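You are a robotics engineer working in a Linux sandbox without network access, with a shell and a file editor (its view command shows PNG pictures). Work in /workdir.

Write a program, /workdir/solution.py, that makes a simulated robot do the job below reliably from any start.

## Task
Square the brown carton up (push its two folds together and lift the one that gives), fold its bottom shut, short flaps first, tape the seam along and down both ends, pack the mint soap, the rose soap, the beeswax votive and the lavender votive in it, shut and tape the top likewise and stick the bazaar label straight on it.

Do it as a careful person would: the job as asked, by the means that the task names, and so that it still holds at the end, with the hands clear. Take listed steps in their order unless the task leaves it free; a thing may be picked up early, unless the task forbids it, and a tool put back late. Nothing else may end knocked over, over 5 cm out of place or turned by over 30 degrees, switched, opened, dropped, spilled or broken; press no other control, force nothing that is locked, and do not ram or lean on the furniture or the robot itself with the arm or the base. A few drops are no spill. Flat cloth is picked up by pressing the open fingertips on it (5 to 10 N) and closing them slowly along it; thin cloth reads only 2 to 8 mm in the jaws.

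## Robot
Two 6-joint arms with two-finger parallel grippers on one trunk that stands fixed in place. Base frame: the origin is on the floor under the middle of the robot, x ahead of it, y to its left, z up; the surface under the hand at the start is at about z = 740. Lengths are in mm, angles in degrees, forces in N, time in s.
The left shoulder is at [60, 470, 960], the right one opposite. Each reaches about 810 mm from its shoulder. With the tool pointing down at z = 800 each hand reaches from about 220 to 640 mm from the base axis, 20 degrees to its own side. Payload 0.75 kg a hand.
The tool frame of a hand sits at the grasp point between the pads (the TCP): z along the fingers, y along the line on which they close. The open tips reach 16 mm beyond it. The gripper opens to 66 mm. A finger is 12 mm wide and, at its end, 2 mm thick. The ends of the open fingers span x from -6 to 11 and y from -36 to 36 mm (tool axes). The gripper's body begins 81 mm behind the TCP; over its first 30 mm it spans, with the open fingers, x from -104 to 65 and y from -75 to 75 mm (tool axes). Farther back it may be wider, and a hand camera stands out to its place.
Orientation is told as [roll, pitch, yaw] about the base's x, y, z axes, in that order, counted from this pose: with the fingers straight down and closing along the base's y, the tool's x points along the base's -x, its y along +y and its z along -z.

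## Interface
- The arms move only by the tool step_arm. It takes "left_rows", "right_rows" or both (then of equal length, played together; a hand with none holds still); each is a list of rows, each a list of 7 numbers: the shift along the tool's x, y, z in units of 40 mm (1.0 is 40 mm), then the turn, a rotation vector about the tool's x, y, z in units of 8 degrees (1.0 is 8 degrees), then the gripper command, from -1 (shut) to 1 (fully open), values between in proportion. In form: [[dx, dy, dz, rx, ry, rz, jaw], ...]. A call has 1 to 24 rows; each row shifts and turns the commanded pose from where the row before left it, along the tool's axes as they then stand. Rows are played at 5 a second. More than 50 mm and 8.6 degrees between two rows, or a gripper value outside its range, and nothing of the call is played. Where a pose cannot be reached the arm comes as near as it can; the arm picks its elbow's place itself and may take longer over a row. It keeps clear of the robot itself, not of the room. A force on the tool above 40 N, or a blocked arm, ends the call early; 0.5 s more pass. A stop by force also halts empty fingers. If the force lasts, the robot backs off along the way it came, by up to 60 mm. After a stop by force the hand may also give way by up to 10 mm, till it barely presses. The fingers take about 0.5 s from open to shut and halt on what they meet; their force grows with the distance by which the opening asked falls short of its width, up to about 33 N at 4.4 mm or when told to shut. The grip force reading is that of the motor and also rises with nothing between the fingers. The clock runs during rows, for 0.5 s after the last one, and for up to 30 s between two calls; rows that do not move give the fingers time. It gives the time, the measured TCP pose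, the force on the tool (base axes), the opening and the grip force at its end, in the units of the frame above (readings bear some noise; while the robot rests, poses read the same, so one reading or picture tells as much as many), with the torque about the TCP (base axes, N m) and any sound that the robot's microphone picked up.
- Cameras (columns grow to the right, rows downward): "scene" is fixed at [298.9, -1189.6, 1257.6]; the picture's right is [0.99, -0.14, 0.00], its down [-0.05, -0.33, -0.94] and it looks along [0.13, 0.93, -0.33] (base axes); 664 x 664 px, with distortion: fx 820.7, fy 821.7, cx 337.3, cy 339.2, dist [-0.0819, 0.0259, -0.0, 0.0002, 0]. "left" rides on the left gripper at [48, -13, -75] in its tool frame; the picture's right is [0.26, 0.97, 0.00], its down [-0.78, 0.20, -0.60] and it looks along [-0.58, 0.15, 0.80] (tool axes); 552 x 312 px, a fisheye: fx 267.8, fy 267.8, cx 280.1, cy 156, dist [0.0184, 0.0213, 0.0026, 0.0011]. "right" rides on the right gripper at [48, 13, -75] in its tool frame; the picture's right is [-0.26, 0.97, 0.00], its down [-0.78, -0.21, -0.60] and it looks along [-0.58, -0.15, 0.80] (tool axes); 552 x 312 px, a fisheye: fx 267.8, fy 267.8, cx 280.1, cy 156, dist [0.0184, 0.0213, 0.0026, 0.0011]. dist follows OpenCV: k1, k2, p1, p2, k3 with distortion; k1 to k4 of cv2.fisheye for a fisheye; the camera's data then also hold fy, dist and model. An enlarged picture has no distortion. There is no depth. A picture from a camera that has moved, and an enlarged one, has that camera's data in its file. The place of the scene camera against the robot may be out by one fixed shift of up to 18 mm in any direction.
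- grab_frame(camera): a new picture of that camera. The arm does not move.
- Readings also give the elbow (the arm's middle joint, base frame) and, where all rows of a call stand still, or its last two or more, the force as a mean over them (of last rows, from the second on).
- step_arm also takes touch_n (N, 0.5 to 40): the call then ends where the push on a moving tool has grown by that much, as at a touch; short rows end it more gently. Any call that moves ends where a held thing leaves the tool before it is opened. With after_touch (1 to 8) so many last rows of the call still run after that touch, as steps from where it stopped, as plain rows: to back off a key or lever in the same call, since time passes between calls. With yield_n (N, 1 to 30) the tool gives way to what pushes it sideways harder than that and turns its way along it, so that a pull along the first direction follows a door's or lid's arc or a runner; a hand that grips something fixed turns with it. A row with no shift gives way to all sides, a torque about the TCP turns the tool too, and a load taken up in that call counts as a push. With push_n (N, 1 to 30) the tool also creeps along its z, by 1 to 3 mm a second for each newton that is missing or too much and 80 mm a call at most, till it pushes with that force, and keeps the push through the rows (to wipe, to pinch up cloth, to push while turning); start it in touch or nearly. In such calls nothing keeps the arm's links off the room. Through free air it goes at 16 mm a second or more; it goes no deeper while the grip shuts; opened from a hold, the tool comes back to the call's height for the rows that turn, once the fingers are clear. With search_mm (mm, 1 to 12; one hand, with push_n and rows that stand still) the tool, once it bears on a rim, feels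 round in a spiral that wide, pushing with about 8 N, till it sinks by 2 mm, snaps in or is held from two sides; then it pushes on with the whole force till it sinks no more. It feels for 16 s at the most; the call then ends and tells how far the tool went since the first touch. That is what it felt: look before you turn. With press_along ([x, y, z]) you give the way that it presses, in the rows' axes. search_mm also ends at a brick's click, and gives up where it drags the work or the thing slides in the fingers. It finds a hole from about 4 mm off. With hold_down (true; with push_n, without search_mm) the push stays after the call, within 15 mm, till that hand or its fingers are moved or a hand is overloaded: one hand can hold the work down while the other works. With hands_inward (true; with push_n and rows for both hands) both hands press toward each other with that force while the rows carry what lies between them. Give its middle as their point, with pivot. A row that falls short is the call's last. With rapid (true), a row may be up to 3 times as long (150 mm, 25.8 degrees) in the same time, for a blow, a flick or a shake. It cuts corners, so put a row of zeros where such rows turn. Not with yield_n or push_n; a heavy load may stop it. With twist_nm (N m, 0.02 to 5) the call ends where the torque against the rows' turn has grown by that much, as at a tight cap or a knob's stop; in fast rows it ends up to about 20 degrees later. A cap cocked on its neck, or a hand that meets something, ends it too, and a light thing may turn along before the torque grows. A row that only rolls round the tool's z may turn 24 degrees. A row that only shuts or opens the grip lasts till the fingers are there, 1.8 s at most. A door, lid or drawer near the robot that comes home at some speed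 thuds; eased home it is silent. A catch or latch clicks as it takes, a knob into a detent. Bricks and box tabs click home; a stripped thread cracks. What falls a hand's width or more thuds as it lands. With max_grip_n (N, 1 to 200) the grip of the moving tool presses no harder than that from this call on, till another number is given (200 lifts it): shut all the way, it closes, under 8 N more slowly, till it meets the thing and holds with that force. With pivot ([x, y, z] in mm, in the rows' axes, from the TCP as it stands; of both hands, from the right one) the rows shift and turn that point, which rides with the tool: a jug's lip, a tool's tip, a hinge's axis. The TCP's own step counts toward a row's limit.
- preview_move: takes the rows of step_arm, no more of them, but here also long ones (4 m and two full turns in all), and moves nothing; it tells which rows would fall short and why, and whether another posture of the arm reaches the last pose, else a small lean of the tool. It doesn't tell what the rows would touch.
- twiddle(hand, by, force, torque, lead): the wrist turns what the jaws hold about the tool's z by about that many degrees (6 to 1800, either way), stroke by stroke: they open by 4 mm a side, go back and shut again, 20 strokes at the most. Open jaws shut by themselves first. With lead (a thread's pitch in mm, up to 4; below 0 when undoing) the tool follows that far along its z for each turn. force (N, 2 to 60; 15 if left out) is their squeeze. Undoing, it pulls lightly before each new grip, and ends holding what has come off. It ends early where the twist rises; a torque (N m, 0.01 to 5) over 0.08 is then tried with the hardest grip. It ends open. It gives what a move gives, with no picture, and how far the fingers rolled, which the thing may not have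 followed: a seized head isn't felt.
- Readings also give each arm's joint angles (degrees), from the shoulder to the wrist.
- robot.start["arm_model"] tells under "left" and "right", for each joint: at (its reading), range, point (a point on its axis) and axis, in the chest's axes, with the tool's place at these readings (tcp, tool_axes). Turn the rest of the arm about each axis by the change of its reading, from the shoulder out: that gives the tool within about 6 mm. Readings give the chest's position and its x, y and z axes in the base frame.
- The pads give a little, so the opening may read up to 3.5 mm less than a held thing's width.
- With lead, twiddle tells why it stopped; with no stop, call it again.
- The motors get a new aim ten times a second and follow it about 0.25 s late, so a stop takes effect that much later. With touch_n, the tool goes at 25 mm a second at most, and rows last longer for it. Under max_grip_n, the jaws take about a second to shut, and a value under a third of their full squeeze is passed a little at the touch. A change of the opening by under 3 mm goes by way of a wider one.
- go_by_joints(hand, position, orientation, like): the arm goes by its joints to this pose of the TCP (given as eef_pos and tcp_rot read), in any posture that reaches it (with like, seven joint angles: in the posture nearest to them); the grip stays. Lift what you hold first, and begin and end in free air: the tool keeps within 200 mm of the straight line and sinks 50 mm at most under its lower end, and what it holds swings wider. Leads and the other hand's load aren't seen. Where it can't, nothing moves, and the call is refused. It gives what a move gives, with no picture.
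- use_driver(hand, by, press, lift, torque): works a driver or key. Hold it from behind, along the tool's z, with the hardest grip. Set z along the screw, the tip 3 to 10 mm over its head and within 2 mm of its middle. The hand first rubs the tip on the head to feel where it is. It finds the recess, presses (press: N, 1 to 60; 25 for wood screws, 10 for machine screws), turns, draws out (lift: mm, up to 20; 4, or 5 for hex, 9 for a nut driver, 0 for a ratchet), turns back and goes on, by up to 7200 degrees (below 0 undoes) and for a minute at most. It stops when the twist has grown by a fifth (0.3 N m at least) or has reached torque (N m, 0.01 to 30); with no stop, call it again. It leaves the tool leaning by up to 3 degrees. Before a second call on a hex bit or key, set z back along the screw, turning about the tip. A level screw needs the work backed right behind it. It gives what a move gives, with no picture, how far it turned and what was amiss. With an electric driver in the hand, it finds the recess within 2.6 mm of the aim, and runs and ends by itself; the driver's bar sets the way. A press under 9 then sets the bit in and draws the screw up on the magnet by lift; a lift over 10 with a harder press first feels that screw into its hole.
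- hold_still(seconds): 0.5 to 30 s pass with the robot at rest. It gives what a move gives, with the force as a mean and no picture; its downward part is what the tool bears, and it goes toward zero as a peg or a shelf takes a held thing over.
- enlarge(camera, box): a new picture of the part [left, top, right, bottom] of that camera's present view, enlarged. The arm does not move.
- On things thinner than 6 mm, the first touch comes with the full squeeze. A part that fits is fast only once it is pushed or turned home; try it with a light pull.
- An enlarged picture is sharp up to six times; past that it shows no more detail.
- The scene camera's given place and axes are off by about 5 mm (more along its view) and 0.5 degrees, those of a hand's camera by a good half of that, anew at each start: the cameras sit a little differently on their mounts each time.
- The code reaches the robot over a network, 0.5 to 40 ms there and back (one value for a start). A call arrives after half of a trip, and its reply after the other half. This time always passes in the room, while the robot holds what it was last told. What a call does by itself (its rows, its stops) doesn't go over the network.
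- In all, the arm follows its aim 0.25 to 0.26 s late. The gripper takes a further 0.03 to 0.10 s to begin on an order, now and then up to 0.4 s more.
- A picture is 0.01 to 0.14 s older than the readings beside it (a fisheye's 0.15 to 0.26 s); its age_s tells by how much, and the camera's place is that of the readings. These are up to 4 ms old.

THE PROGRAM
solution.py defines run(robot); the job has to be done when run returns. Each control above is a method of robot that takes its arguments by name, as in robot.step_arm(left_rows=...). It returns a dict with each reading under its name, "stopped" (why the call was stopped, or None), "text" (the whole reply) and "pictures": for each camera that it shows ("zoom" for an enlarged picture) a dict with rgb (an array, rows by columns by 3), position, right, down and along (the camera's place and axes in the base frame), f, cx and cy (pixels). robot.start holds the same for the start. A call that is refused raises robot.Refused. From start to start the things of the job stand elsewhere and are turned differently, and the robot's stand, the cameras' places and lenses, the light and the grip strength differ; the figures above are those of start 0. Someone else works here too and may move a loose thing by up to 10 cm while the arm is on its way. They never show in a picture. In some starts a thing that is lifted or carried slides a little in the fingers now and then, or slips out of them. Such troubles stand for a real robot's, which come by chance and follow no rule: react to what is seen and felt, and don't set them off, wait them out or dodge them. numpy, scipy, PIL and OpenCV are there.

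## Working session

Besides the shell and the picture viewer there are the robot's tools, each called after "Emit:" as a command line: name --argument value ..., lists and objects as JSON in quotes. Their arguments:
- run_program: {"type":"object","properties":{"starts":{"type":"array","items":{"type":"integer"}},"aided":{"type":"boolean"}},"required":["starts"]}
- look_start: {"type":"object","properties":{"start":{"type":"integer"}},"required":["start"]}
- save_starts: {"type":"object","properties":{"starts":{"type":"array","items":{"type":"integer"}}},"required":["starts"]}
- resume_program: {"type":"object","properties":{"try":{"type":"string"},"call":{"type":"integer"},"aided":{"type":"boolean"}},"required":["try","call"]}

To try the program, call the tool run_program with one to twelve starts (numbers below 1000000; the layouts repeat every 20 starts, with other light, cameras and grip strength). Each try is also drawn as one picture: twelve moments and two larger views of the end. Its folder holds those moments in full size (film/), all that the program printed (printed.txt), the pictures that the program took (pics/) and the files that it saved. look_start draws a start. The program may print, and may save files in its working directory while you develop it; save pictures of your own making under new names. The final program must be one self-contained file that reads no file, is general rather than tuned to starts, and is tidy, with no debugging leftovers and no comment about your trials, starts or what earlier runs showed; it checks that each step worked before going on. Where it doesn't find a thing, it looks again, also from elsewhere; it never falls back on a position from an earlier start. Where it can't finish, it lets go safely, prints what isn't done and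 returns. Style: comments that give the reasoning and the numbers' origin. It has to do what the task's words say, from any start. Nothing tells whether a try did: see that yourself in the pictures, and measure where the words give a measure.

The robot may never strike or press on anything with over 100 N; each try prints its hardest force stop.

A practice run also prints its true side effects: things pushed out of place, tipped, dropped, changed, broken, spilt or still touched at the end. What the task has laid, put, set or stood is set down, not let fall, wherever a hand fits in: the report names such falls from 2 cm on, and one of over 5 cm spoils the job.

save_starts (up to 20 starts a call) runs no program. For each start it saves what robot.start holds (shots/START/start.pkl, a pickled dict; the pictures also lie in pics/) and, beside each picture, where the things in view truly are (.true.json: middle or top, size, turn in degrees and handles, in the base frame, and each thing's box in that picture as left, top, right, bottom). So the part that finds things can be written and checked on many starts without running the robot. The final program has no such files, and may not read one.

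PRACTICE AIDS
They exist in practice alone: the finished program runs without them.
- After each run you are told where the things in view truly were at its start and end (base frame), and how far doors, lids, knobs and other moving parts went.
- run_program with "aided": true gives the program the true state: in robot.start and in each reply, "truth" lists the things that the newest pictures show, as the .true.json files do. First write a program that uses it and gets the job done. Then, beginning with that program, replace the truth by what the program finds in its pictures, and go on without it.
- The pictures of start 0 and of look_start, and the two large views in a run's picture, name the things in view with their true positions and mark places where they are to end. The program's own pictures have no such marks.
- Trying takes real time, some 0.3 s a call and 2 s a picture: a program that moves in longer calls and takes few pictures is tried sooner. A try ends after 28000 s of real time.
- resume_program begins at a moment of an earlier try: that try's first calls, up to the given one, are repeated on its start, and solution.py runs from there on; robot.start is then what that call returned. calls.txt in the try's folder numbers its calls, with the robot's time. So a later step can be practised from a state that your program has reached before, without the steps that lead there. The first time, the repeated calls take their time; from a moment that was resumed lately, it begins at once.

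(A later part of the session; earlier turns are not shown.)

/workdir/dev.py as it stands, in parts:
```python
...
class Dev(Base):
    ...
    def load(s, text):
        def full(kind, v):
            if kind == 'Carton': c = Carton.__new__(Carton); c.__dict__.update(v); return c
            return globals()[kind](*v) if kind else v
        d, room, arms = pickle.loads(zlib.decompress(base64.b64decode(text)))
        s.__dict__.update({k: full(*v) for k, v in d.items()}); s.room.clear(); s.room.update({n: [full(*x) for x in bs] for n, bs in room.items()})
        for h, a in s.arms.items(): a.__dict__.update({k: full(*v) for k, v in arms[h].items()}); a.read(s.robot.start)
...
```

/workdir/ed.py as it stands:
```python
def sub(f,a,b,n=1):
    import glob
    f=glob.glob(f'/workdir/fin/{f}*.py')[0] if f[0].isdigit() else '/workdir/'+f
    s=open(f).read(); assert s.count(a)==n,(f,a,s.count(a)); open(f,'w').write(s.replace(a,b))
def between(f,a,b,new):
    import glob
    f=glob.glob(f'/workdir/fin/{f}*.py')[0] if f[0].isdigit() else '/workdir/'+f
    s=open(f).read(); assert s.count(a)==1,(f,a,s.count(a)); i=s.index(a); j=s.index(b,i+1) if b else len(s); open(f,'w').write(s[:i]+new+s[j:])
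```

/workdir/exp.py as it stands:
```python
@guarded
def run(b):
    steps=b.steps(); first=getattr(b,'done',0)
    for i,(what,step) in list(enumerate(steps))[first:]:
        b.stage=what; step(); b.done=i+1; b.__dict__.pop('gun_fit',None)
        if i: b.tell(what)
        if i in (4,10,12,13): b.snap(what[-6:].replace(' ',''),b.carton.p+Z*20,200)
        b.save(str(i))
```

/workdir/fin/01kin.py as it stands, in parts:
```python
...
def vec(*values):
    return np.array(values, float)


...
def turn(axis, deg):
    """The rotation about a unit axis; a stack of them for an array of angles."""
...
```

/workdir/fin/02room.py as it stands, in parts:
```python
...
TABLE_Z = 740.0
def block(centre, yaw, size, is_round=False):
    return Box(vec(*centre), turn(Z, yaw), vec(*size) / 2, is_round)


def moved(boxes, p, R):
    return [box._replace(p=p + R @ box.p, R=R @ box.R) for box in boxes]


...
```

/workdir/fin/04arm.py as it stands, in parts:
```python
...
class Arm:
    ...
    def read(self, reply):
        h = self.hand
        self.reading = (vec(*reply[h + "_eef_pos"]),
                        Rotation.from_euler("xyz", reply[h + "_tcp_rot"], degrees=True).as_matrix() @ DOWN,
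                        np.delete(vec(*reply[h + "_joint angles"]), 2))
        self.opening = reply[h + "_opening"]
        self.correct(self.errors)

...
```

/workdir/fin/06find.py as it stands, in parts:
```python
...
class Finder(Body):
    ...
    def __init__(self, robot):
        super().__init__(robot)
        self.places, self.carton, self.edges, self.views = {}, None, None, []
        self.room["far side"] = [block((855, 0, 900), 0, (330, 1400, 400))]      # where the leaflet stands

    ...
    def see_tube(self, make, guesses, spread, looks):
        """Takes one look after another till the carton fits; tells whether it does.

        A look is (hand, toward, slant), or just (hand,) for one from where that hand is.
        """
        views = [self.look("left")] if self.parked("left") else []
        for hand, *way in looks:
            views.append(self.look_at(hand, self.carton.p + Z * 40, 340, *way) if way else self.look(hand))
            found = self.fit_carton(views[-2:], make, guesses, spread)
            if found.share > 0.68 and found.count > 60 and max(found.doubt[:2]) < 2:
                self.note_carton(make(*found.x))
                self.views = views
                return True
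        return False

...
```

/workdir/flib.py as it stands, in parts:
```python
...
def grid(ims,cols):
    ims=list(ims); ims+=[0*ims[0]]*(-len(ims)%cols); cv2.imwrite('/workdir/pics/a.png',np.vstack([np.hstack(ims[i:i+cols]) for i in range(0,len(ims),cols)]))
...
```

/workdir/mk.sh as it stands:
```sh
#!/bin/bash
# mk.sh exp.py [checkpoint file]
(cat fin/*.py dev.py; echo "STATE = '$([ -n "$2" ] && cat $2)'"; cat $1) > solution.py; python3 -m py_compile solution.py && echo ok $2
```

```bash
cd /workdir; cat fin/11pack.py fin/12label.py fin/13job.py dry.py
```

```text
# ---------------------------------------------------------------- packing

FLOOR = 2 * BOARD      # the carton's floor over the table
FLARE = -18.0          # the gripper's bracket needs the long flaps to lean out by this much
# Places (along, across) from the carton's middle. They leave a finger's room between the goods,
# and keep them clear of the short flaps as those are creased.
SLOTS = {"mint soap": (35, 30), "rose soap": (-35, -30), "beeswax votive": (-25, 43), "lavender votive": (25, -43)}


def spreading(c, k, along, R):
    """A fingertip's way to bend a long flap outward, 55 from its crease, which resists with 0.085 N a degree."""
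    inside = [tip_row(c.by_hinge(k, 22, up, along), R, SHUT, NIL) for up in (110, 55)]
    arc = []
    for fold in (0, -14, -28, -42, -55, -28):
        normal = c.out(k) * cosd(fold) + Z * sind(fold)
        arc.append(tip_row(c.on_flap(k, fold, 55, along) - normal * 4, R, SHUT, normal * (1.2 - 0.085 * fold) * (0 < len(arc) < 5)))
    return inside + arc + [Row(arc[-1].p + Z * 70 - c.out(k) * 10, R, SHUT, NIL)]


class Packer(Taper):
    """Turns the carton upright and fills it."""

    def spread(self):
        """Both hands bend the long flaps outward against each other."""
        for _ in range(3):
            c, pairs = self.carton, []
            if max(c.folds[1], c.folds[3]) < FLARE:
                return
            self.park(*SIDE)
            for along in (60, 40):
                plans, other = [], None
                for hand, k in (("left", 3), ("right", 1)):
                    axes = [aim(*way) for way in product(range(0, 360, 20), (10, 25, 40, 50), (0, 90, -90, 180))]
                    options = [(spreading(c, k, along * SIDE[hand], R), 0) for R in axes if R[:, 2] @ c.out(k) > -0.12]
                    plans.append(self.choose(hand, options, SHUT, (f"carton flap {k}",), 15, other))
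                    if plans[-1]:
                        points, radii = arm_balls(hand, plans[-1].qs[3], self.arms[hand].balls(SHUT))
                        other = points[0], radii
                pairs += [plans] * all(plans)
            plans = max(pairs, key=lambda pair: pair[0].worth + pair[1].worth, default=[None])
            self.together({hand: self.begin(plan, "spread the long flaps")[1:] for hand, plan in zip(SIDE, plans)})
            self.park("left")
            self.see_carton({1: -25, 3: -25}, {1: -10, 3: -10})
        if max(self.carton.folds[1], self.carton.folds[3]) > FLARE + 6:
            raise Trouble("the long flaps do not stay spread")

    def packing_plan(self, name, grip):
        """The right hand's way into the carton, pointing across it and a little toward the nearest corner."""
        c, (along, across), options = self.carton, SLOTS[name], []
        spot = c.p + c.out(0) * along + c.out(3) * across
        for yaw in (6, 12, 18) if is_soap(name) else (5, 15, 25, 35):
            place = vec(*spot[:2], c.yaw - 90 * np.sign(across) + yaw * np.sign(along * across) - grip.turn)
            options.append(([holding(name, place, grip, 180), holding(name, place, grip, FLOOR)], -yaw / 10, place))
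        load, self.right.load = self.right.load, np.zeros((0, 4))      # the good itself is meant to come close
        plan = self.choose("right", [option[:2] for option in options], 57, ("table",))
        self.right.load = load
        return plan, plan and next(place for way, _, place in options if way is plan.way)

    def see_packed(self, name, place):
        """Tells whether a good shows in the carton near that place."""
        for toward in (None, self.carton.yaw, self.carton.yaw - 90):
            view = self.look("right") if toward is None else self.look_at("right", level(place, TABLE_Z), 330, toward, 12)
            found = fit(lambda x: seen_parts([view], {**self.places, name: np.r_[x, FLOOR]}, [name], self.carton.boxes()),
                        place, (15, 15, 15), (16, 10, 6, 4, 3))
            if sound(found):
                self.note(name, np.r_[found.x, FLOOR])
                return True
        return False

    def pack(self, name):
        round_carton = [block(self.carton.p, self.carton.yaw, (LONG + 30, WIDE + 70, 1))]
        for _ in range(6):
            plan, grip = self.grip_plan("right", name, PACKING_LEANS)
            if plan is None:
                self.clear_away(name, round_carton, True)
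            elif self.take(name, plan, grip):
                plan, place = self.packing_plan(name, grip)
                self.put(name, plan)
                if self.see_packed(name, place):
                    self.see_carton()
                    return
                self.note(name, place)
                self.find(name)
        raise Trouble(f"the {name} could not be packed")


# ---------------------------------------------------------------- the label

LABEL_Z, LABEL_LONG, LABEL_LEAN = 815.0, 114.0, 70.0
LABEL_ASIDE = 25.0      # the leaflet shows it lengthwise, a little to one side of the seam
LABEL_BITE = 16.0       # how far over its edge the fingertips go


def peeling(place, R):
    """The way to pinch the label's free edge and to peel it up and back off its feeder."""
    d = heading(place[2])
    edge = level(place, LABEL_Z) - d * LABEL_LONG / 2
    marks = (-50, 40), (-15, 0), (LABEL_BITE, 0), (6, 15), (-20, 60), (-60, 130)
    return [tip_row(edge + d * along + Z * up, R) for along, up in marks]


class Labeller(Packer):
    """The left hand lays the label on; the right one rubs it down."""

    def on_top(self, along, up):
        return self.carton.top + self.carton.R @ vec(along, -LABEL_ASIDE, up)

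    def label_plans(self):
        """(peeling, laying, the tool's axes against the label); a far label is pinched at a slant."""
        place, found = self.places["label"], []
        for roll, side in product((90, -90), range(-40, 41, 10)):
            R = aim(0, LABEL_LEAN, roll) @ turn(Y, side)
            # The label hangs down by 35 degrees, so its far end lands first, and the rest is rolled on.
            laying = [tip_row(self.on_top(along, up), turn(Z, self.carton.yaw + 180) @ R)
                      for along, up in ((30, 120), (30, 60), (37, 35), (43, 12), (70, 16), (95, 55))]
            plans = [self.choose("left", [(way, -abs(side) / 4)], 36, skip, 12)
                     for way, skip in ((peeling(place, turn(Z, place[2]) @ R), ("label",)), (laying, ("carton flap",)))]
            if all(plans):
                found.append((*plans, R))
        if not found:
            raise Trouble("the left hand does not reach the label")
        return max(found, key=lambda each: min(each[0].worth, each[1].worth))

    def take_label(self):
        """Peels the label off; gives the plan for laying it."""
        self.park("right")
        for _ in range(3):
            self.find("label")
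            peel, laying, R = self.label_plans()
            self.go("left", peel.way[0]._replace(jaw=36), peel.qs[0])
            if self.find("label", [self.look("left")]) > 12 or norm(self.left.p - peel.way[0].p) > 1:
                continue
            way = peeling(self.places["label"], turn(Z, self.places["label"][2]) @ R)
            self.move("left", way[1])
            self.settle("left")
            self.move("left", way[2], Row(jaw=SHUT), STAY, STAY, STAY, max_grip_n=200)
            self.move("left", *way[3:], speed=40)
            self.look("left")
            self.left.load = np.array([[*(Z * 16 + R.T @ vec(cosd(35), 0, -sind(35)) * far), 45] for far in (25, 55, 85)])
            return laying
        raise Trouble("the label could not be taken")

    def rubbing_plan(self):
        options = [([tip_row(self.on_top(along, up), aim(self.carton.yaw + yaw, lean, roll), 44)
                     for along, up in ((-12, 70), (-12, 0), (-52, 0))], -abs(yaw) / 3)
                   for yaw, lean, roll in product((0, -15, -30), (15, 25, 35), (0, 180))]
        return self.choose("right", options, 44, ("carton",), other=self.other("right"))

    def stick_label(self):
        way = self.begin(self.take_label(), "lay the label on")
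        self.move("left", way[1], speed=50)
        self.settle("left")
        self.move("left", *way[2:4], speed=40)
        self.left.load = np.zeros((0, 4))
        above, down, _ = self.begin(self.rubbing_plan(), "rub the label down")
        self.move("right", Row(down.p + Z * 12), down, Row(push=-Z * 7), STAY, speed=50)
        # The lower finger is glued to the label, and comes off only while that is held down.
        self.move("left", Row(jaw=16), STAY, STAY, *way[4:], speed=30)
        self.park("left")
        e = self.carton.R[:, 0]
        for end in (64, -42):
            self.move("right", Row(down.p + Z * 10), down, Row(push=-Z * 6), Row(down.p + e * end), STAY,
                      Row(push=NIL), Row(down.p + e * end + Z * 30), speed=40)
        self.move("right", Row(above.p))
        self.see_carton()


# ---------------------------------------------------------------- the job

class Job(Labeller):
    def steps(self):
        return [("look the table over", self.survey),
                ("square the carton", self.square),
                ("stand it on end", self.stand_up),
                ("fold the bottom's short flaps", self.fold_short_flaps),
                ("shut and tape the bottom", self.seal),
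                ("turn the carton over", lambda: self.carry(True)),
                ("spread the top's long flaps", self.spread),
                *((f"pack the {name}", lambda name=name: self.pack(name)) for name in SLOTS),
                ("fold the top's short flaps", self.fold_short_flaps),
                ("shut and tape the top", self.seal),
                ("stick the label on", self.stick_label),
                ("draw the hands back", lambda: self.park(*SIDE))]
"""kinematic dry run of the plans: python3 dry.py layouts..."""
exec(open('/workdir/flib.py').read())
st=pickle.load(open('/workdir/shots/0/start.pkl','rb'))
class M: start=st
LAY=pickle.load(open('/workdir/layouts.pkl','rb'))
class Dry(Job):
    rows=0; out=[]; width=46
    def play(s,rows,may_stop=False,**o):
        for h,some in rows.items():
            a=s.arms[h]; st=a.steps(some); a.played(st,a.encode(st)[1],None); a.at,a.axes,a.joints=a.p,a.R,a.q; a.opening=max(a.jaw,s.width if a.jaw<1 else 0)
        s.rows+=len(some)+2.5
    def look(s,h): return None
    def refit(s,n,v): s.note(n,s.places[n]); return True
    def feel(s,*a,**k): return True
    def fit_carton(s,views,make,guesses,spread): return Fit(guesses[0],1,100,np.zeros(12))
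    def see_packed(s,n,p): s.note(n,np.r_[p,FLOOR]); return True
    def push_open(s,l,r,k): s.move('left',*l.way); s.move('right',*r.way,Row(r.way[-1].p+Z*100))
    def take_gun(s): s.width=22; super().take_gun(); s.width=46
    def see_gun_in_hand(s):
        p,R=s.gun; s.right.load=np.column_stack([p+GUN_BALLS[:,:3]@R.T,GUN_BALLS[:,3]]); return True
    def roll(s,*m,**k):
        r=super().roll(*m,**k); return r+X*20*(m[-1][:2]==(-124,9))-Z*9*(m[-1][:2]==(128,6))
    def begin(s,plan,what):
        if plan and (plan.gap<4 or plan.worth<-5 or V): s.out.append(f'{plan.hand[0]}:{what}:{plan.gap:.0f}/{plan.worth:.0f}')
        if what.startswith('set the') and 'carton wall 0' not in s.room or what.startswith('set') and plan and plan.way[0].p[2]<900: s.out.append('MOVE '+what[8:12])
        return super().begin(plan,what)
def setup(n):
    b=Dry(M); P,b.edges=LAY[n]; b.out=[]
    for k in P: b.note(k,P[k])
    for h in SIDE: a=b.arms[h]; a.q=a.posture(PARK[h].p,PARK[h].R,a.q); a.at,a.axes=a.p,a.R=a.pose(a.q); a.joints=a.q
    return b
V=os.environ.get('V')
if __name__=='__main__':
  for n in map(int,sys.argv[1:]):
    b=setup(n); t0=time.time()
    try:
        for what,step in b.steps()[1:]:
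            t=time.time(); step()
            if time.time()-t>25: b.out.append(f'[{what} {time.time()-t:.0f}s]')
    except Trouble as e: b.out.append(f'TROUBLE {what}: {e}')
    print(n,f'{time.time()-t0:.0f}s sim {b.rows/5:.0f}',' | '.join(b.out),flush=True)
```

```bash
cd /workdir; python3 - <<'E'
import json,glob,pickle,numpy as np
for n in range(20):
    T={}
    for f in glob.glob(f'shots/{n}/pics/*.true.json')+glob.glob(f'shots/{n}/*.true.json'):
        d=json.load(open(f)); d=d if isinstance(d,list) else d.get('things',d)
        for t in d: T[t['name']]=t
    if n==0: print(list(T))
    print(n,[(k[:12],[round(a) for a in t['centre']],[round(a) for a in t['size']],round(t.get('yaw',0))) for k,t in T.items() if 'centre' in t and 'carton' not in k and not any(g in k for g in ('soap','votive','label'))])
E
cat flib.py
```

```text
['mint soap', 'brown carton inside', 'rose soap', 'beeswax votive', 'lavender votive', 'bazaar label', 'brown carton back bottom flap', 'brown carton front bottom flap', 'brown carton left bottom flap', 'brown carton right bottom flap', 'brown carton back wall', 'brown carton left wall', 'brown carton right wall', 'label feeder', 'brown carton back top flap', 'brown carton left top flap']
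0 []
1 []
2 []
3 []
4 []
5 []
6 []
7 []
8 []
9 []
10 []
11 []
12 []
13 []
14 []
15 []
16 []
17 []
18 []
19 []
import json,glob,pickle,sys,time,os
for f in sorted(glob.glob('/workdir/fin/*.py')): exec(compile(open(f).read(),f,'exec'))
np.set_printoptions(suppress=True,linewidth=200,precision=1)
def truth(s):
    T={}
    for f in glob.glob(f'/workdir/shots/{s}/pics/*.true.json'):
        d=json.load(open(f))
        for t in (d if isinstance(d,list) else d['things']): T[t['name']]=t
    return T
def draw(view,groups,k=1.0,pitch=4):
    im=cv2.resize(view.rgb[...,::-1],None,fx=k,fy=k,interpolation=cv2.INTER_CUBIC).copy()
    for boxes in groups:
        i,l,n=map(np.concatenate,zip(outline(view,boxes,(),False,pitch),outline(view,boxes,(),True,pitch)))
        if len(i):
            for p in view.pixels(placed(boxes,i,l)): cv2.circle(im,tuple(int(a) for a in ((p+.5)*k-.5)*8),6,(255,0,0),-1,cv2.LINE_AA,3)
    return im
def grid(ims,cols):
    ims=list(ims); ims+=[0*ims[0]]*(-len(ims)%cols); cv2.imwrite('/workdir/pics/a.png',np.vstack([np.hstack(ims[i:i+cols]) for i in range(0,len(ims),cols)]))
def records(run,name='rec.pkl'):
    f=open(sorted(glob.glob(f'/workdir/runs/{run}') or glob.glob(f'/workdir/runs/{run}*'))[-1]+'/'+name,'rb')
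    while True:
        try: yield pickle.load(f)
        except EOFError: return
def load_views(run,errors=None):
    out=[]
    for d in records(run,'views.pkl'):
        h=d['hand']; rd,op,er=d['arms'][h]
        E={k:Errors.of(a[2]) if errors is None else errors[k] for k,a in d['arms'].items()}
        v=View(d['pic'],h,*rd).corrected(E[h])
        for k,(r,o,_) in d['arms'].items():
            pts,rad=arm_balls(k,r[2]+E[k].joints,hand_balls(k,o)); v.hide(pts[0],rad)
        v.info=d; out.append(v)
    return out
def true_places(T):
    P={}
    if 'brown carton back wall' in T:
        az=T['brown carton inside']['yaw']; P['flat carton']=vec(*(np.array(T['brown carton back wall']['centre'])-heading(az)*75)[:2],az)
    for n,m,d in [(g,g,0) for g in GOODS]+[('tape gun','red tape gun',0),('label','bazaar label',90)]:
        if m in T: P[n]=vec(*T[m]['centre'][:2],T[m]['yaw']+d)
    return P
def cal(s):
    pl,E=pickle.load(open(f'/tmp/cal{s}.pkl','rb')); return pl,{h:Errors.of(E[h]) for h in E}
def trace(run,a,b):
    """(n, name, kwargs, reply, {hand:(tip,axes)}) with the calibrated errors"""
    E=None
    for d in records(run,'views.pkl'): E={k:Errors.of(x[2]) for k,x in d['arms'].items()}
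    for n,name,k,r in records(run):
        if a<=n<=b and 'left_eef_pos' in r:
            out={}
            for h in SIDE:
                arm=Arm(h,r); arm.correct(E[h]); out[h]=(arm.tip,arm.axes)
            yield n,name,k,r,out

def versus(c,info,end):
    """errors of a fitted standing carton against the fresh truth: per flap (hinge error, angle error)"""
    out=[]
    for n in ('left','right','front','back'):
        m=f'brown carton {n} {end} flap'
        if m in info['truth']:
            t=info['truth'][m]; k=min(range(4),key=lambda k:norm(c.hinge(k)-t['pivot'])); out.append((k,c.hinge(k)-t['pivot'],round(t['now']),round(c.folds[k]-t['now'])))
    return ' '.join(f'{k}:{d.round()} {a}{e:+d}' for k,d,a,e in sorted(out,key=lambda o:o[0]))
```

View /workdir/start0/pics/000_scene.png

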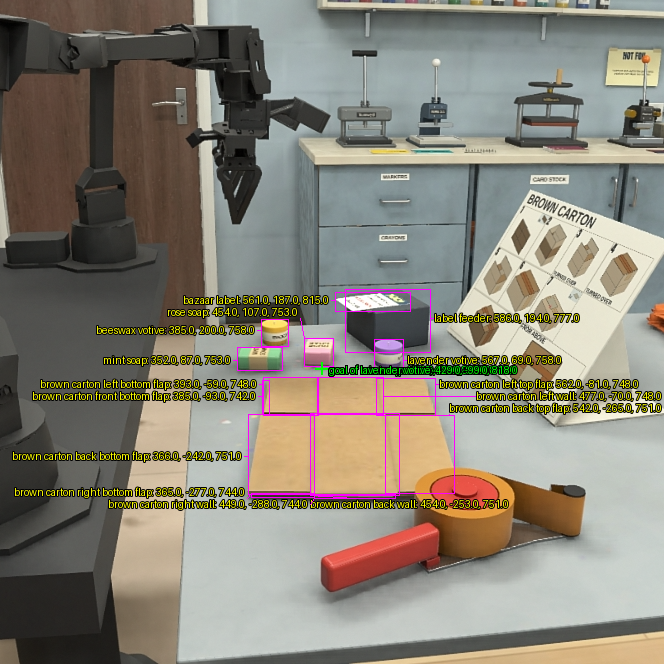

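```bash
cd /workdir; python3 - <<'E'
exec(open('flib.py').read())
ims=[]
for n in range(20):
    st=pickle.load(open(f'shots/{n}/start.pkl','rb')); c=st['pictures']['scene']
    im=np.ascontiguousarray(np.asarray(c['rgb'])[...,::-1])
    def px(p):
        d=vec(*p)-c['position']; d=vec(d@c['right'],d@c['down'],d@c['along']); u=d[:2]/d[2]; r2=u@u; u=u*(1-0.08*r2); return tuple(int(a) for a in u*c['f']+vec(c['cx'],c['cy']))
    for x in (690,790):
        for y in range(-600,400,100): cv2.circle(im,px((x,y,740)),3,(0,0,255) if y!=-300 else (255,0,0),-1)
    ims.append(cv2.resize(im[130:664,300:664],None,fx=.55,fy=.55))
grid(ims,7)
E
```

```text
(no output)
```

View /workdir/pics/a.png

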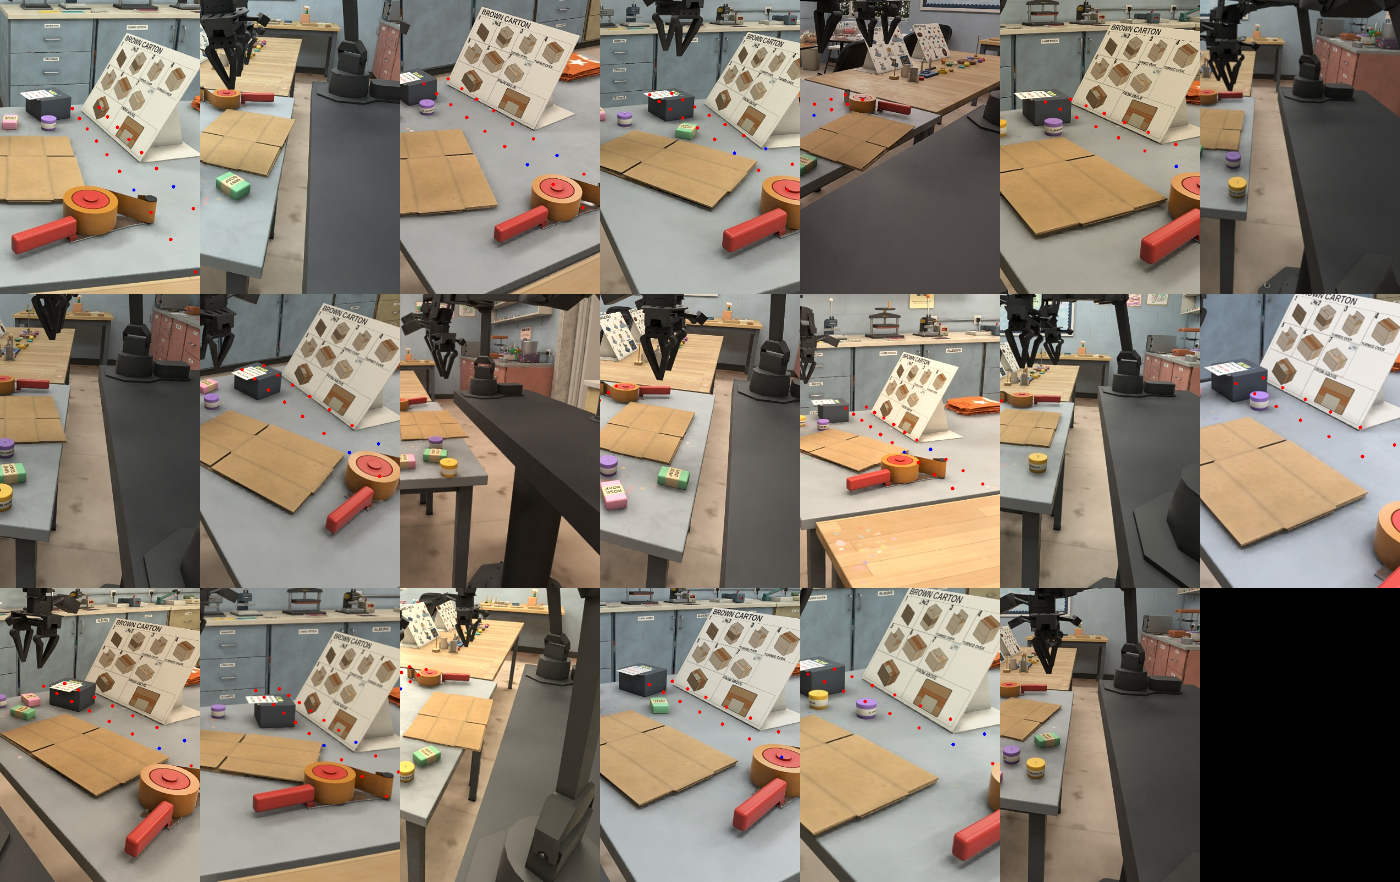

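```bash
cd /workdir; python3 - <<'E'
from ed import *
sub('06','''self.room["far side"] = [block((855, 0, 900), 0, (330, 1400, 400))]      # where the leaflet stands''',
'''# The leaflet stands beyond the things, 700 or more ahead, and leans back by over 20 degrees.
        self.room["leaflet"] = moved([block((200, 0, 200), 0, (400, 600, 500))], vec(695, 0, TABLE_Z), turn(Y, 20))''')
sub('06',"self.places, self.carton, self.edges, self.views = {}, None, None, []","self.places, self.carton, self.edges = {}, None, None")
sub('06',"                self.views = views\n","")
E
grep -n "far side\|\.views" fin/*.py dev.py dry.py exp.py; ./mk.sh exp.py
```

```text
ok
```

Emit:
run_program --starts '[2,5,9]' --aided true

```text
start 2: the program ran to its end; ended at 195 s after 92 calls; force stops 1, the hardest at 43 N; side effects: none; picture: runs/074_start2/film.png
truly, at the start (base frame, mm): mint soap middle [350.0, 62.0, 753.0], turned 69.0 degrees; brown carton inside top [445.0, -126.0, 818.0], turned -109.0 degrees; rose soap middle [384.0, 198.0, 753.0], turned 153.0 degrees; beeswax votive middle [492.0, 93.0, 758.0], turned -67.0 degrees; lavender votive middle [605.0, 75.0, 758.0], turned 20.0 degrees; bazaar label middle [592.0, 201.0, 815.0], turned -86.0 degrees; brown carton front bottom flap middle [403.0, -112.0, 742.0], turned to 0.0 degrees (shut 90.0, open 0.0); brown carton left bottom flap middle [418.0, -80.0, 748.0], turned to 0.0 degrees (shut 90.0, open 0.0); brown carton back bottom flap middle [355.0, -254.0, 751.0], turned to 0.0 degrees (shut 90.0, open 0.0); brown carton left wall middle [498.0, -107.0, 748.0], turned to 2.0 degrees (shut 90.0, open 0.0); brown carton right bottom flap middle [347.0, -288.0, 744.0], turned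 to -0.0 degrees (shut 90.0, open 0.0); brown carton back wall middle [439.0, -282.0, 751.0], turned to 178.0 degrees (shut 90.0, open 0.0); brown carton right wall middle [428.0, -316.0, 744.0], turned to 2.0 degrees (shut 90.0, open 0.0); brown carton left top flap middle [579.0, -134.0, 748.0], turned to 0.0 degrees (shut 90.0, open 0.0); brown carton front top flap middle [571.0, -169.0, 742.0], turned to 0.0 degrees (shut 90.0, open 0.0); brown carton back top flap middle [523.0, -311.0, 751.0], turned to 0.0 degrees (shut 90.0, open 0.0)
truly, at the end (base frame, mm): brown carton middle [487.0, -140.0, 742.0], turned -109.0 degrees; mint soap middle [350.0, 62.0, 753.0], turned 69.0 degrees; brown carton inside top [445.0, -126.0, 818.0], turned -109.0 degrees; rose soap middle [384.0, 198.0, 753.0], turned 153.0 degrees; beeswax votive middle [459.0, 136.0, 758.0], turned 163.0 degrees; lavender votive middle [605.0, 75.0, 758.0], turned 20.0 degrees; bazaar label middle [592.0, 201.0, 815.0], turned -86.0 degrees; brown carton left wall middle [498.0, -107.0, 748.0], turned to 2.0 degrees (shut 90.0, open 0.0); brown carton right wall middle [428.0, -316.0, 744.0], turned to 2.0 degrees (shut 90.0, open 0.0); brown carton left bottom flap middle [418.0, -80.0, 748.0], turned to 0.0 degrees (shut 90.0, open 0.0); brown carton left top flap middle [579.0, -134.0, 748.0], turned to 0.0 degrees (shut 90.0, open 0.0); brown carton right top flap middle [508.0, -343.0, 744.0], turned to -0.0 degrees (shut 90.0, open 0.0); brown carton right bottom flap middle [347.0, -288.0, 744.0], turned to -0.0 degrees (shut 90.0, open 0.0); brown carton back wall middle [439.0, -282.0, 751.0], turned to 178.0 degrees (shut 90.0, open 0.0); brown carton front bottom flap middle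 [403.0, -112.0, 742.0], turned to 0.0 degrees (shut 90.0, open 0.0); brown carton front top flap middle [571.0, -169.0, 742.0], turned to 0.0 degrees (shut 90.0, open 0.0)
truly, parts that move: brown carton front bottom flap turns from 90 (shut) to 0 (open) degrees: 0 at the start, 0 to 0 on the way, 0 at the end; brown carton left bottom flap turns from 90 (shut) to 0 (open) degrees: 0 at the start, 0 to 0 on the way, 0 at the end; brown carton back bottom flap turns from 90 (shut) to 0 (open) degrees: 0 at the start, 0 to 0 on the way, 0 at the end; brown carton left wall turns from 90 (shut) to 0 (open) degrees: 2 at the start, 2 to 2 on the way, 2 at the end; brown carton right bottom flap turns from 90 (shut) to 0 (open) degrees: -0 at the start, -0 to -0 on the way, -0 at the end; brown carton back wall turns from 90 (shut) to 0 (open) degrees: 178 at the start, 178 to 178 on the way, 178 at the end; brown carton right wall turns from 90 (shut) to 0 (open) degrees: 2 at the start, 2 to 2 on the way, 2 at the end; brown carton left top flap turns from 90 (shut) to 0 (open) degrees: 0 at the start, 0 to 0 on the way, 0 at the end

start 5: the program ran to its end; ended at 395 s after 179 calls; force stops 0; side effects: bazaar carton right is still touched; bazaar carton right bottom is still touched; picture: runs/074_start5/film.png
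truly, at the start (base frame, mm): brown carton middle [430.0, -169.0, 742.0], turned -91.0 degrees; mint soap middle [305.0, 54.0, 753.0], turned 81.0 degrees; brown carton inside top [386.0, -168.0, 818.0], turned -91.0 degrees; rose soap middle [446.0, 185.0, 753.0], turned 91.0 degrees; beeswax votive middle [422.0, 37.0, 758.0], turned -78.0 degrees; lavender votive middle [557.0, -18.0, 758.0], turned 31.0 degrees; bazaar label middle [574.0, 112.0, 815.0], turned -99.0 degrees; brown carton left bottom flap middle [346.0, -132.0, 748.0], turned to 0.0 degrees (shut 90.0, open 0.0); brown carton front bottom flap middle [341.0, -167.0, 742.0], turned to 0.0 degrees (shut 90.0, open 0.0); brown carton left wall middle [431.0, -134.0, 748.0], turned to 2.0 degrees (shut 90.0, open 0.0); brown carton back bottom flap middle [338.0, -317.0, 751.0], turned to 0.0 degrees (shut 90.0, open 0.0); brown carton left top flap middle [516.0, -136.0, 748.0], turned to 0.0 degrees (shut 90.0, open 0.0); brown carton back wall middle [426.0, -319.0, 751.0], turned to 178.0 degrees (shut 90.0, open 0.0); brown carton front top flap middle [519.0, -172.0, 742.0], turned to 0.0 degrees (shut 90.0, open 0.0); label feeder middle [599.0, 108.0, 777.0], turned -99.0 degrees; brown carton right bottom flap middle [341.0, -352.0, 744.0], turned to -0.0 degrees (shut 90.0, open 0.0)
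truly, at the end (base frame, mm): brown carton middle [271.0, -207.0, 870.0], turned -57.0 degrees; mint soap middle [305.0, 54.0, 753.0], turned 81.0 degrees; brown carton inside top [336.0, -166.0, 914.0], turned -57.0 degrees; rose soap middle [446.0, 185.0, 753.0], turned 91.0 degrees; beeswax votive middle [329.0, 162.0, 758.0], turned -97.0 degrees; lavender votive middle [563.0, 3.0, 758.0], turned 36.0 degrees; bazaar label middle [574.0, 112.0, 815.0], turned -99.0 degrees; brown carton right bottom flap middle [394.0, -256.0, 876.0], turned to 169.4 degrees (shut 90.0, open 0.0); brown carton right wall middle [398.0, -262.0, 866.0], turned to 87.4 degrees (shut 90.0, open 0.0); brown carton right top flap middle [396.0, -260.0, 781.0], turned to -0.0 degrees (shut 90.0, open 0.0); brown carton back wall middle [403.0, -129.0, 870.0], turned to 92.6 degrees (shut 90.0, open 0.0); brown carton back bottom flap middle [405.0, -131.0, 958.0], turned to -1.3 degrees (shut 90.0, open 0.0); brown carton front bottom flap middle [271.0, -210.0, 958.0], turned to -1.4 degrees (shut 90.0, open 0.0); brown carton back top flap middle [401.0, -127.0, 781.0], turned to 0.8 degrees (shut 90.0, open 0.0); brown carton left bottom flap middle [296.0, -108.0, 917.0], turned to 91.9 degrees (shut 90.0, open 0.0); brown carton front top flap middle [270.0, -205.0, 781.0], turned to 0.7 degrees (shut 90.0, open 0.0)
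truly, parts that move: brown carton left bottom flap turns from 90 (shut) to 0 (open) degrees: 0 at the start, -1.1 to 172 on the way, 91.9 at the end; brown carton front bottom flap turns from 90 (shut) to 0 (open) degrees: 0 at the start, -2.5 to 0.1 on the way, -1.4 at the end; brown carton left wall turns from 90 (shut) to 0 (open) degrees: 2 at the start, 2 to 127.8 on the way, 87.4 at the end; brown carton back bottom flap turns from 90 (shut) to 0 (open) degrees: 0 at the start, -2.8 to 0 on the way, -1.3 at the end; brown carton left top flap turns from 90 (shut) to 0 (open) degrees: 0 at the start, 0 to 1.3 on the way, 1.2 at the end; brown carton back wall turns from 90 (shut) to 0 (open) degrees: 178 at the start, 52.2 to 178 on the way, 92.6 at the end; brown carton front top flap turns from 90 (shut) to 0 (open) degrees: 0 at the start, -0.4 to 1.4 on the way, 0.7 at the end; brown carton right bottom flap turns from 90 (shut) to 0 (open) degrees: -0 at the start, -0 to 169.5 on the way, 169.4 at the end

start 9: the program ran to its end; ended at 711 s after 312 calls; force stops 0; side effects: none; picture: runs/074_start9/film.png
truly, at the start (base frame, mm): brown carton middle [346.0, -242.0, 742.0], turned -87.0 degrees; mint soap middle [367.0, 30.0, 753.0], turned -105.0 degrees; brown carton inside top [302.0, -244.0, 818.0], turned -87.0 degrees; rose soap middle [467.0, 64.0, 753.0], turned 93.0 degrees; beeswax votive middle [345.0, 120.0, 758.0], turned -22.0 degrees; lavender votive middle [355.0, -53.0, 758.0], turned 12.0 degrees; bazaar label middle [586.0, -47.0, 815.0], turned -85.0 degrees; brown carton left wall middle [345.0, -207.0, 748.0], turned to 2.0 degrees (shut 90.0, open 0.0); brown carton left bottom flap middle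 [260.0, -211.0, 748.0], turned to 0.0 degrees (shut 90.0, open 0.0); brown carton left top flap middle [430.0, -203.0, 748.0], turned to 0.0 degrees (shut 90.0, open 0.0); brown carton front bottom flap middle [258.0, -246.0, 742.0], turned to 0.0 degrees (shut 90.0, open 0.0); brown carton front top flap middle [435.0, -238.0, 742.0], turned to 0.0 degrees (shut 90.0, open 0.0); brown carton back wall middle [353.0, -392.0, 751.0], turned to 178.0 degrees (shut 90.0, open 0.0); brown carton back bottom flap middle [264.0, -396.0, 751.0], turned to 0.0 degrees (shut 90.0, open 0.0); brown carton back top flap middle [442.0, -388.0, 751.0], turned to 0.0 degrees (shut 90.0, open 0.0); label feeder middle [612.0, -44.0, 777.0], turned -85.0 degrees
truly, at the end (base frame, mm): brown carton middle [421.0, -183.0, 792.0], turned -114.0 degrees; mint soap middle [369.0, 34.0, 753.0], turned -100.0 degrees; brown carton inside top [351.0, -152.0, 748.0], turned -114.0 degrees; rose soap middle [467.0, 64.0, 753.0], turned 93.0 degrees; beeswax votive middle [345.0, 120.0, 758.0], turned -22.0 degrees; lavender votive middle [296.0, 55.0, 758.0], turned -63.0 degrees; bazaar label middle [586.0, -47.0, 815.0], turned -85.0 degrees; brown carton back top flap middle [277.0, -127.0, 881.0], turned to -1.5 degrees (shut 90.0, open 0.0); brown carton right top flap middle [304.0, -258.0, 877.0], turned to -1.1 degrees (shut 90.0, open 0.0); brown carton front top flap middle [425.0, -185.0, 881.0], turned to -6.7 degrees (shut 90.0, open 0.0); brown carton right wall middle [304.0, -257.0, 792.0], turned to 87.4 degrees (shut 90.0, open 0.0); brown carton back wall middle [278.0, -127.0, 792.0], turned to 92.6 degrees (shut 90.0, open 0.0); brown carton left top flap middle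 [395.0, -50.0, 877.0], turned to -4.3 degrees (shut 90.0, open 0.0); brown carton right bottom flap middle [318.0, -222.0, 746.0], turned to 89.8 degrees (shut 90.0, open 0.0); brown carton back bottom flap middle [313.0, -142.0, 742.0], turned to 90.1 degrees (shut 90.0, open 0.0); brown carton left wall middle [394.0, -53.0, 792.0], turned to 87.4 degrees (shut 90.0, open 0.0)
truly, parts that move: brown carton left wall turns from 90 (shut) to 0 (open) degrees: 2 at the start, 2 to 126.5 on the way, 87.4 at the end; brown carton left bottom flap turns from 90 (shut) to 0 (open) degrees: 0 at the start, 0 to 166 on the way, 89.8 at the end; brown carton left top flap turns from 90 (shut) to 0 (open) degrees: 0 at the start, -8.5 to 0 on the way, -4.3 at the end; brown carton front bottom flap turns from 90 (shut) to 0 (open) degrees: 0 at the start, -1.6 to 90.4 on the way, 90 at the end; brown carton front top flap turns from 90 (shut) to 0 (open) degrees: 0 at the start, -7.3 to 5.4 on the way, -6.7 at the end; brown carton back wall turns from 90 (shut) to 0 (open) degrees: 178 at the start, 53.5 to 178 on the way, 92.6 at the end; brown carton back bottom flap turns from 90 (shut) to 0 (open) degrees: 0 at the start, -6.8 to 90.3 on the way, 90.1 at the end; brown carton back top flap turns from 90 (shut) to 0 (open) degrees: 0 at the start, -1.8 to 8.1 on the way, -1.5 at the end
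```

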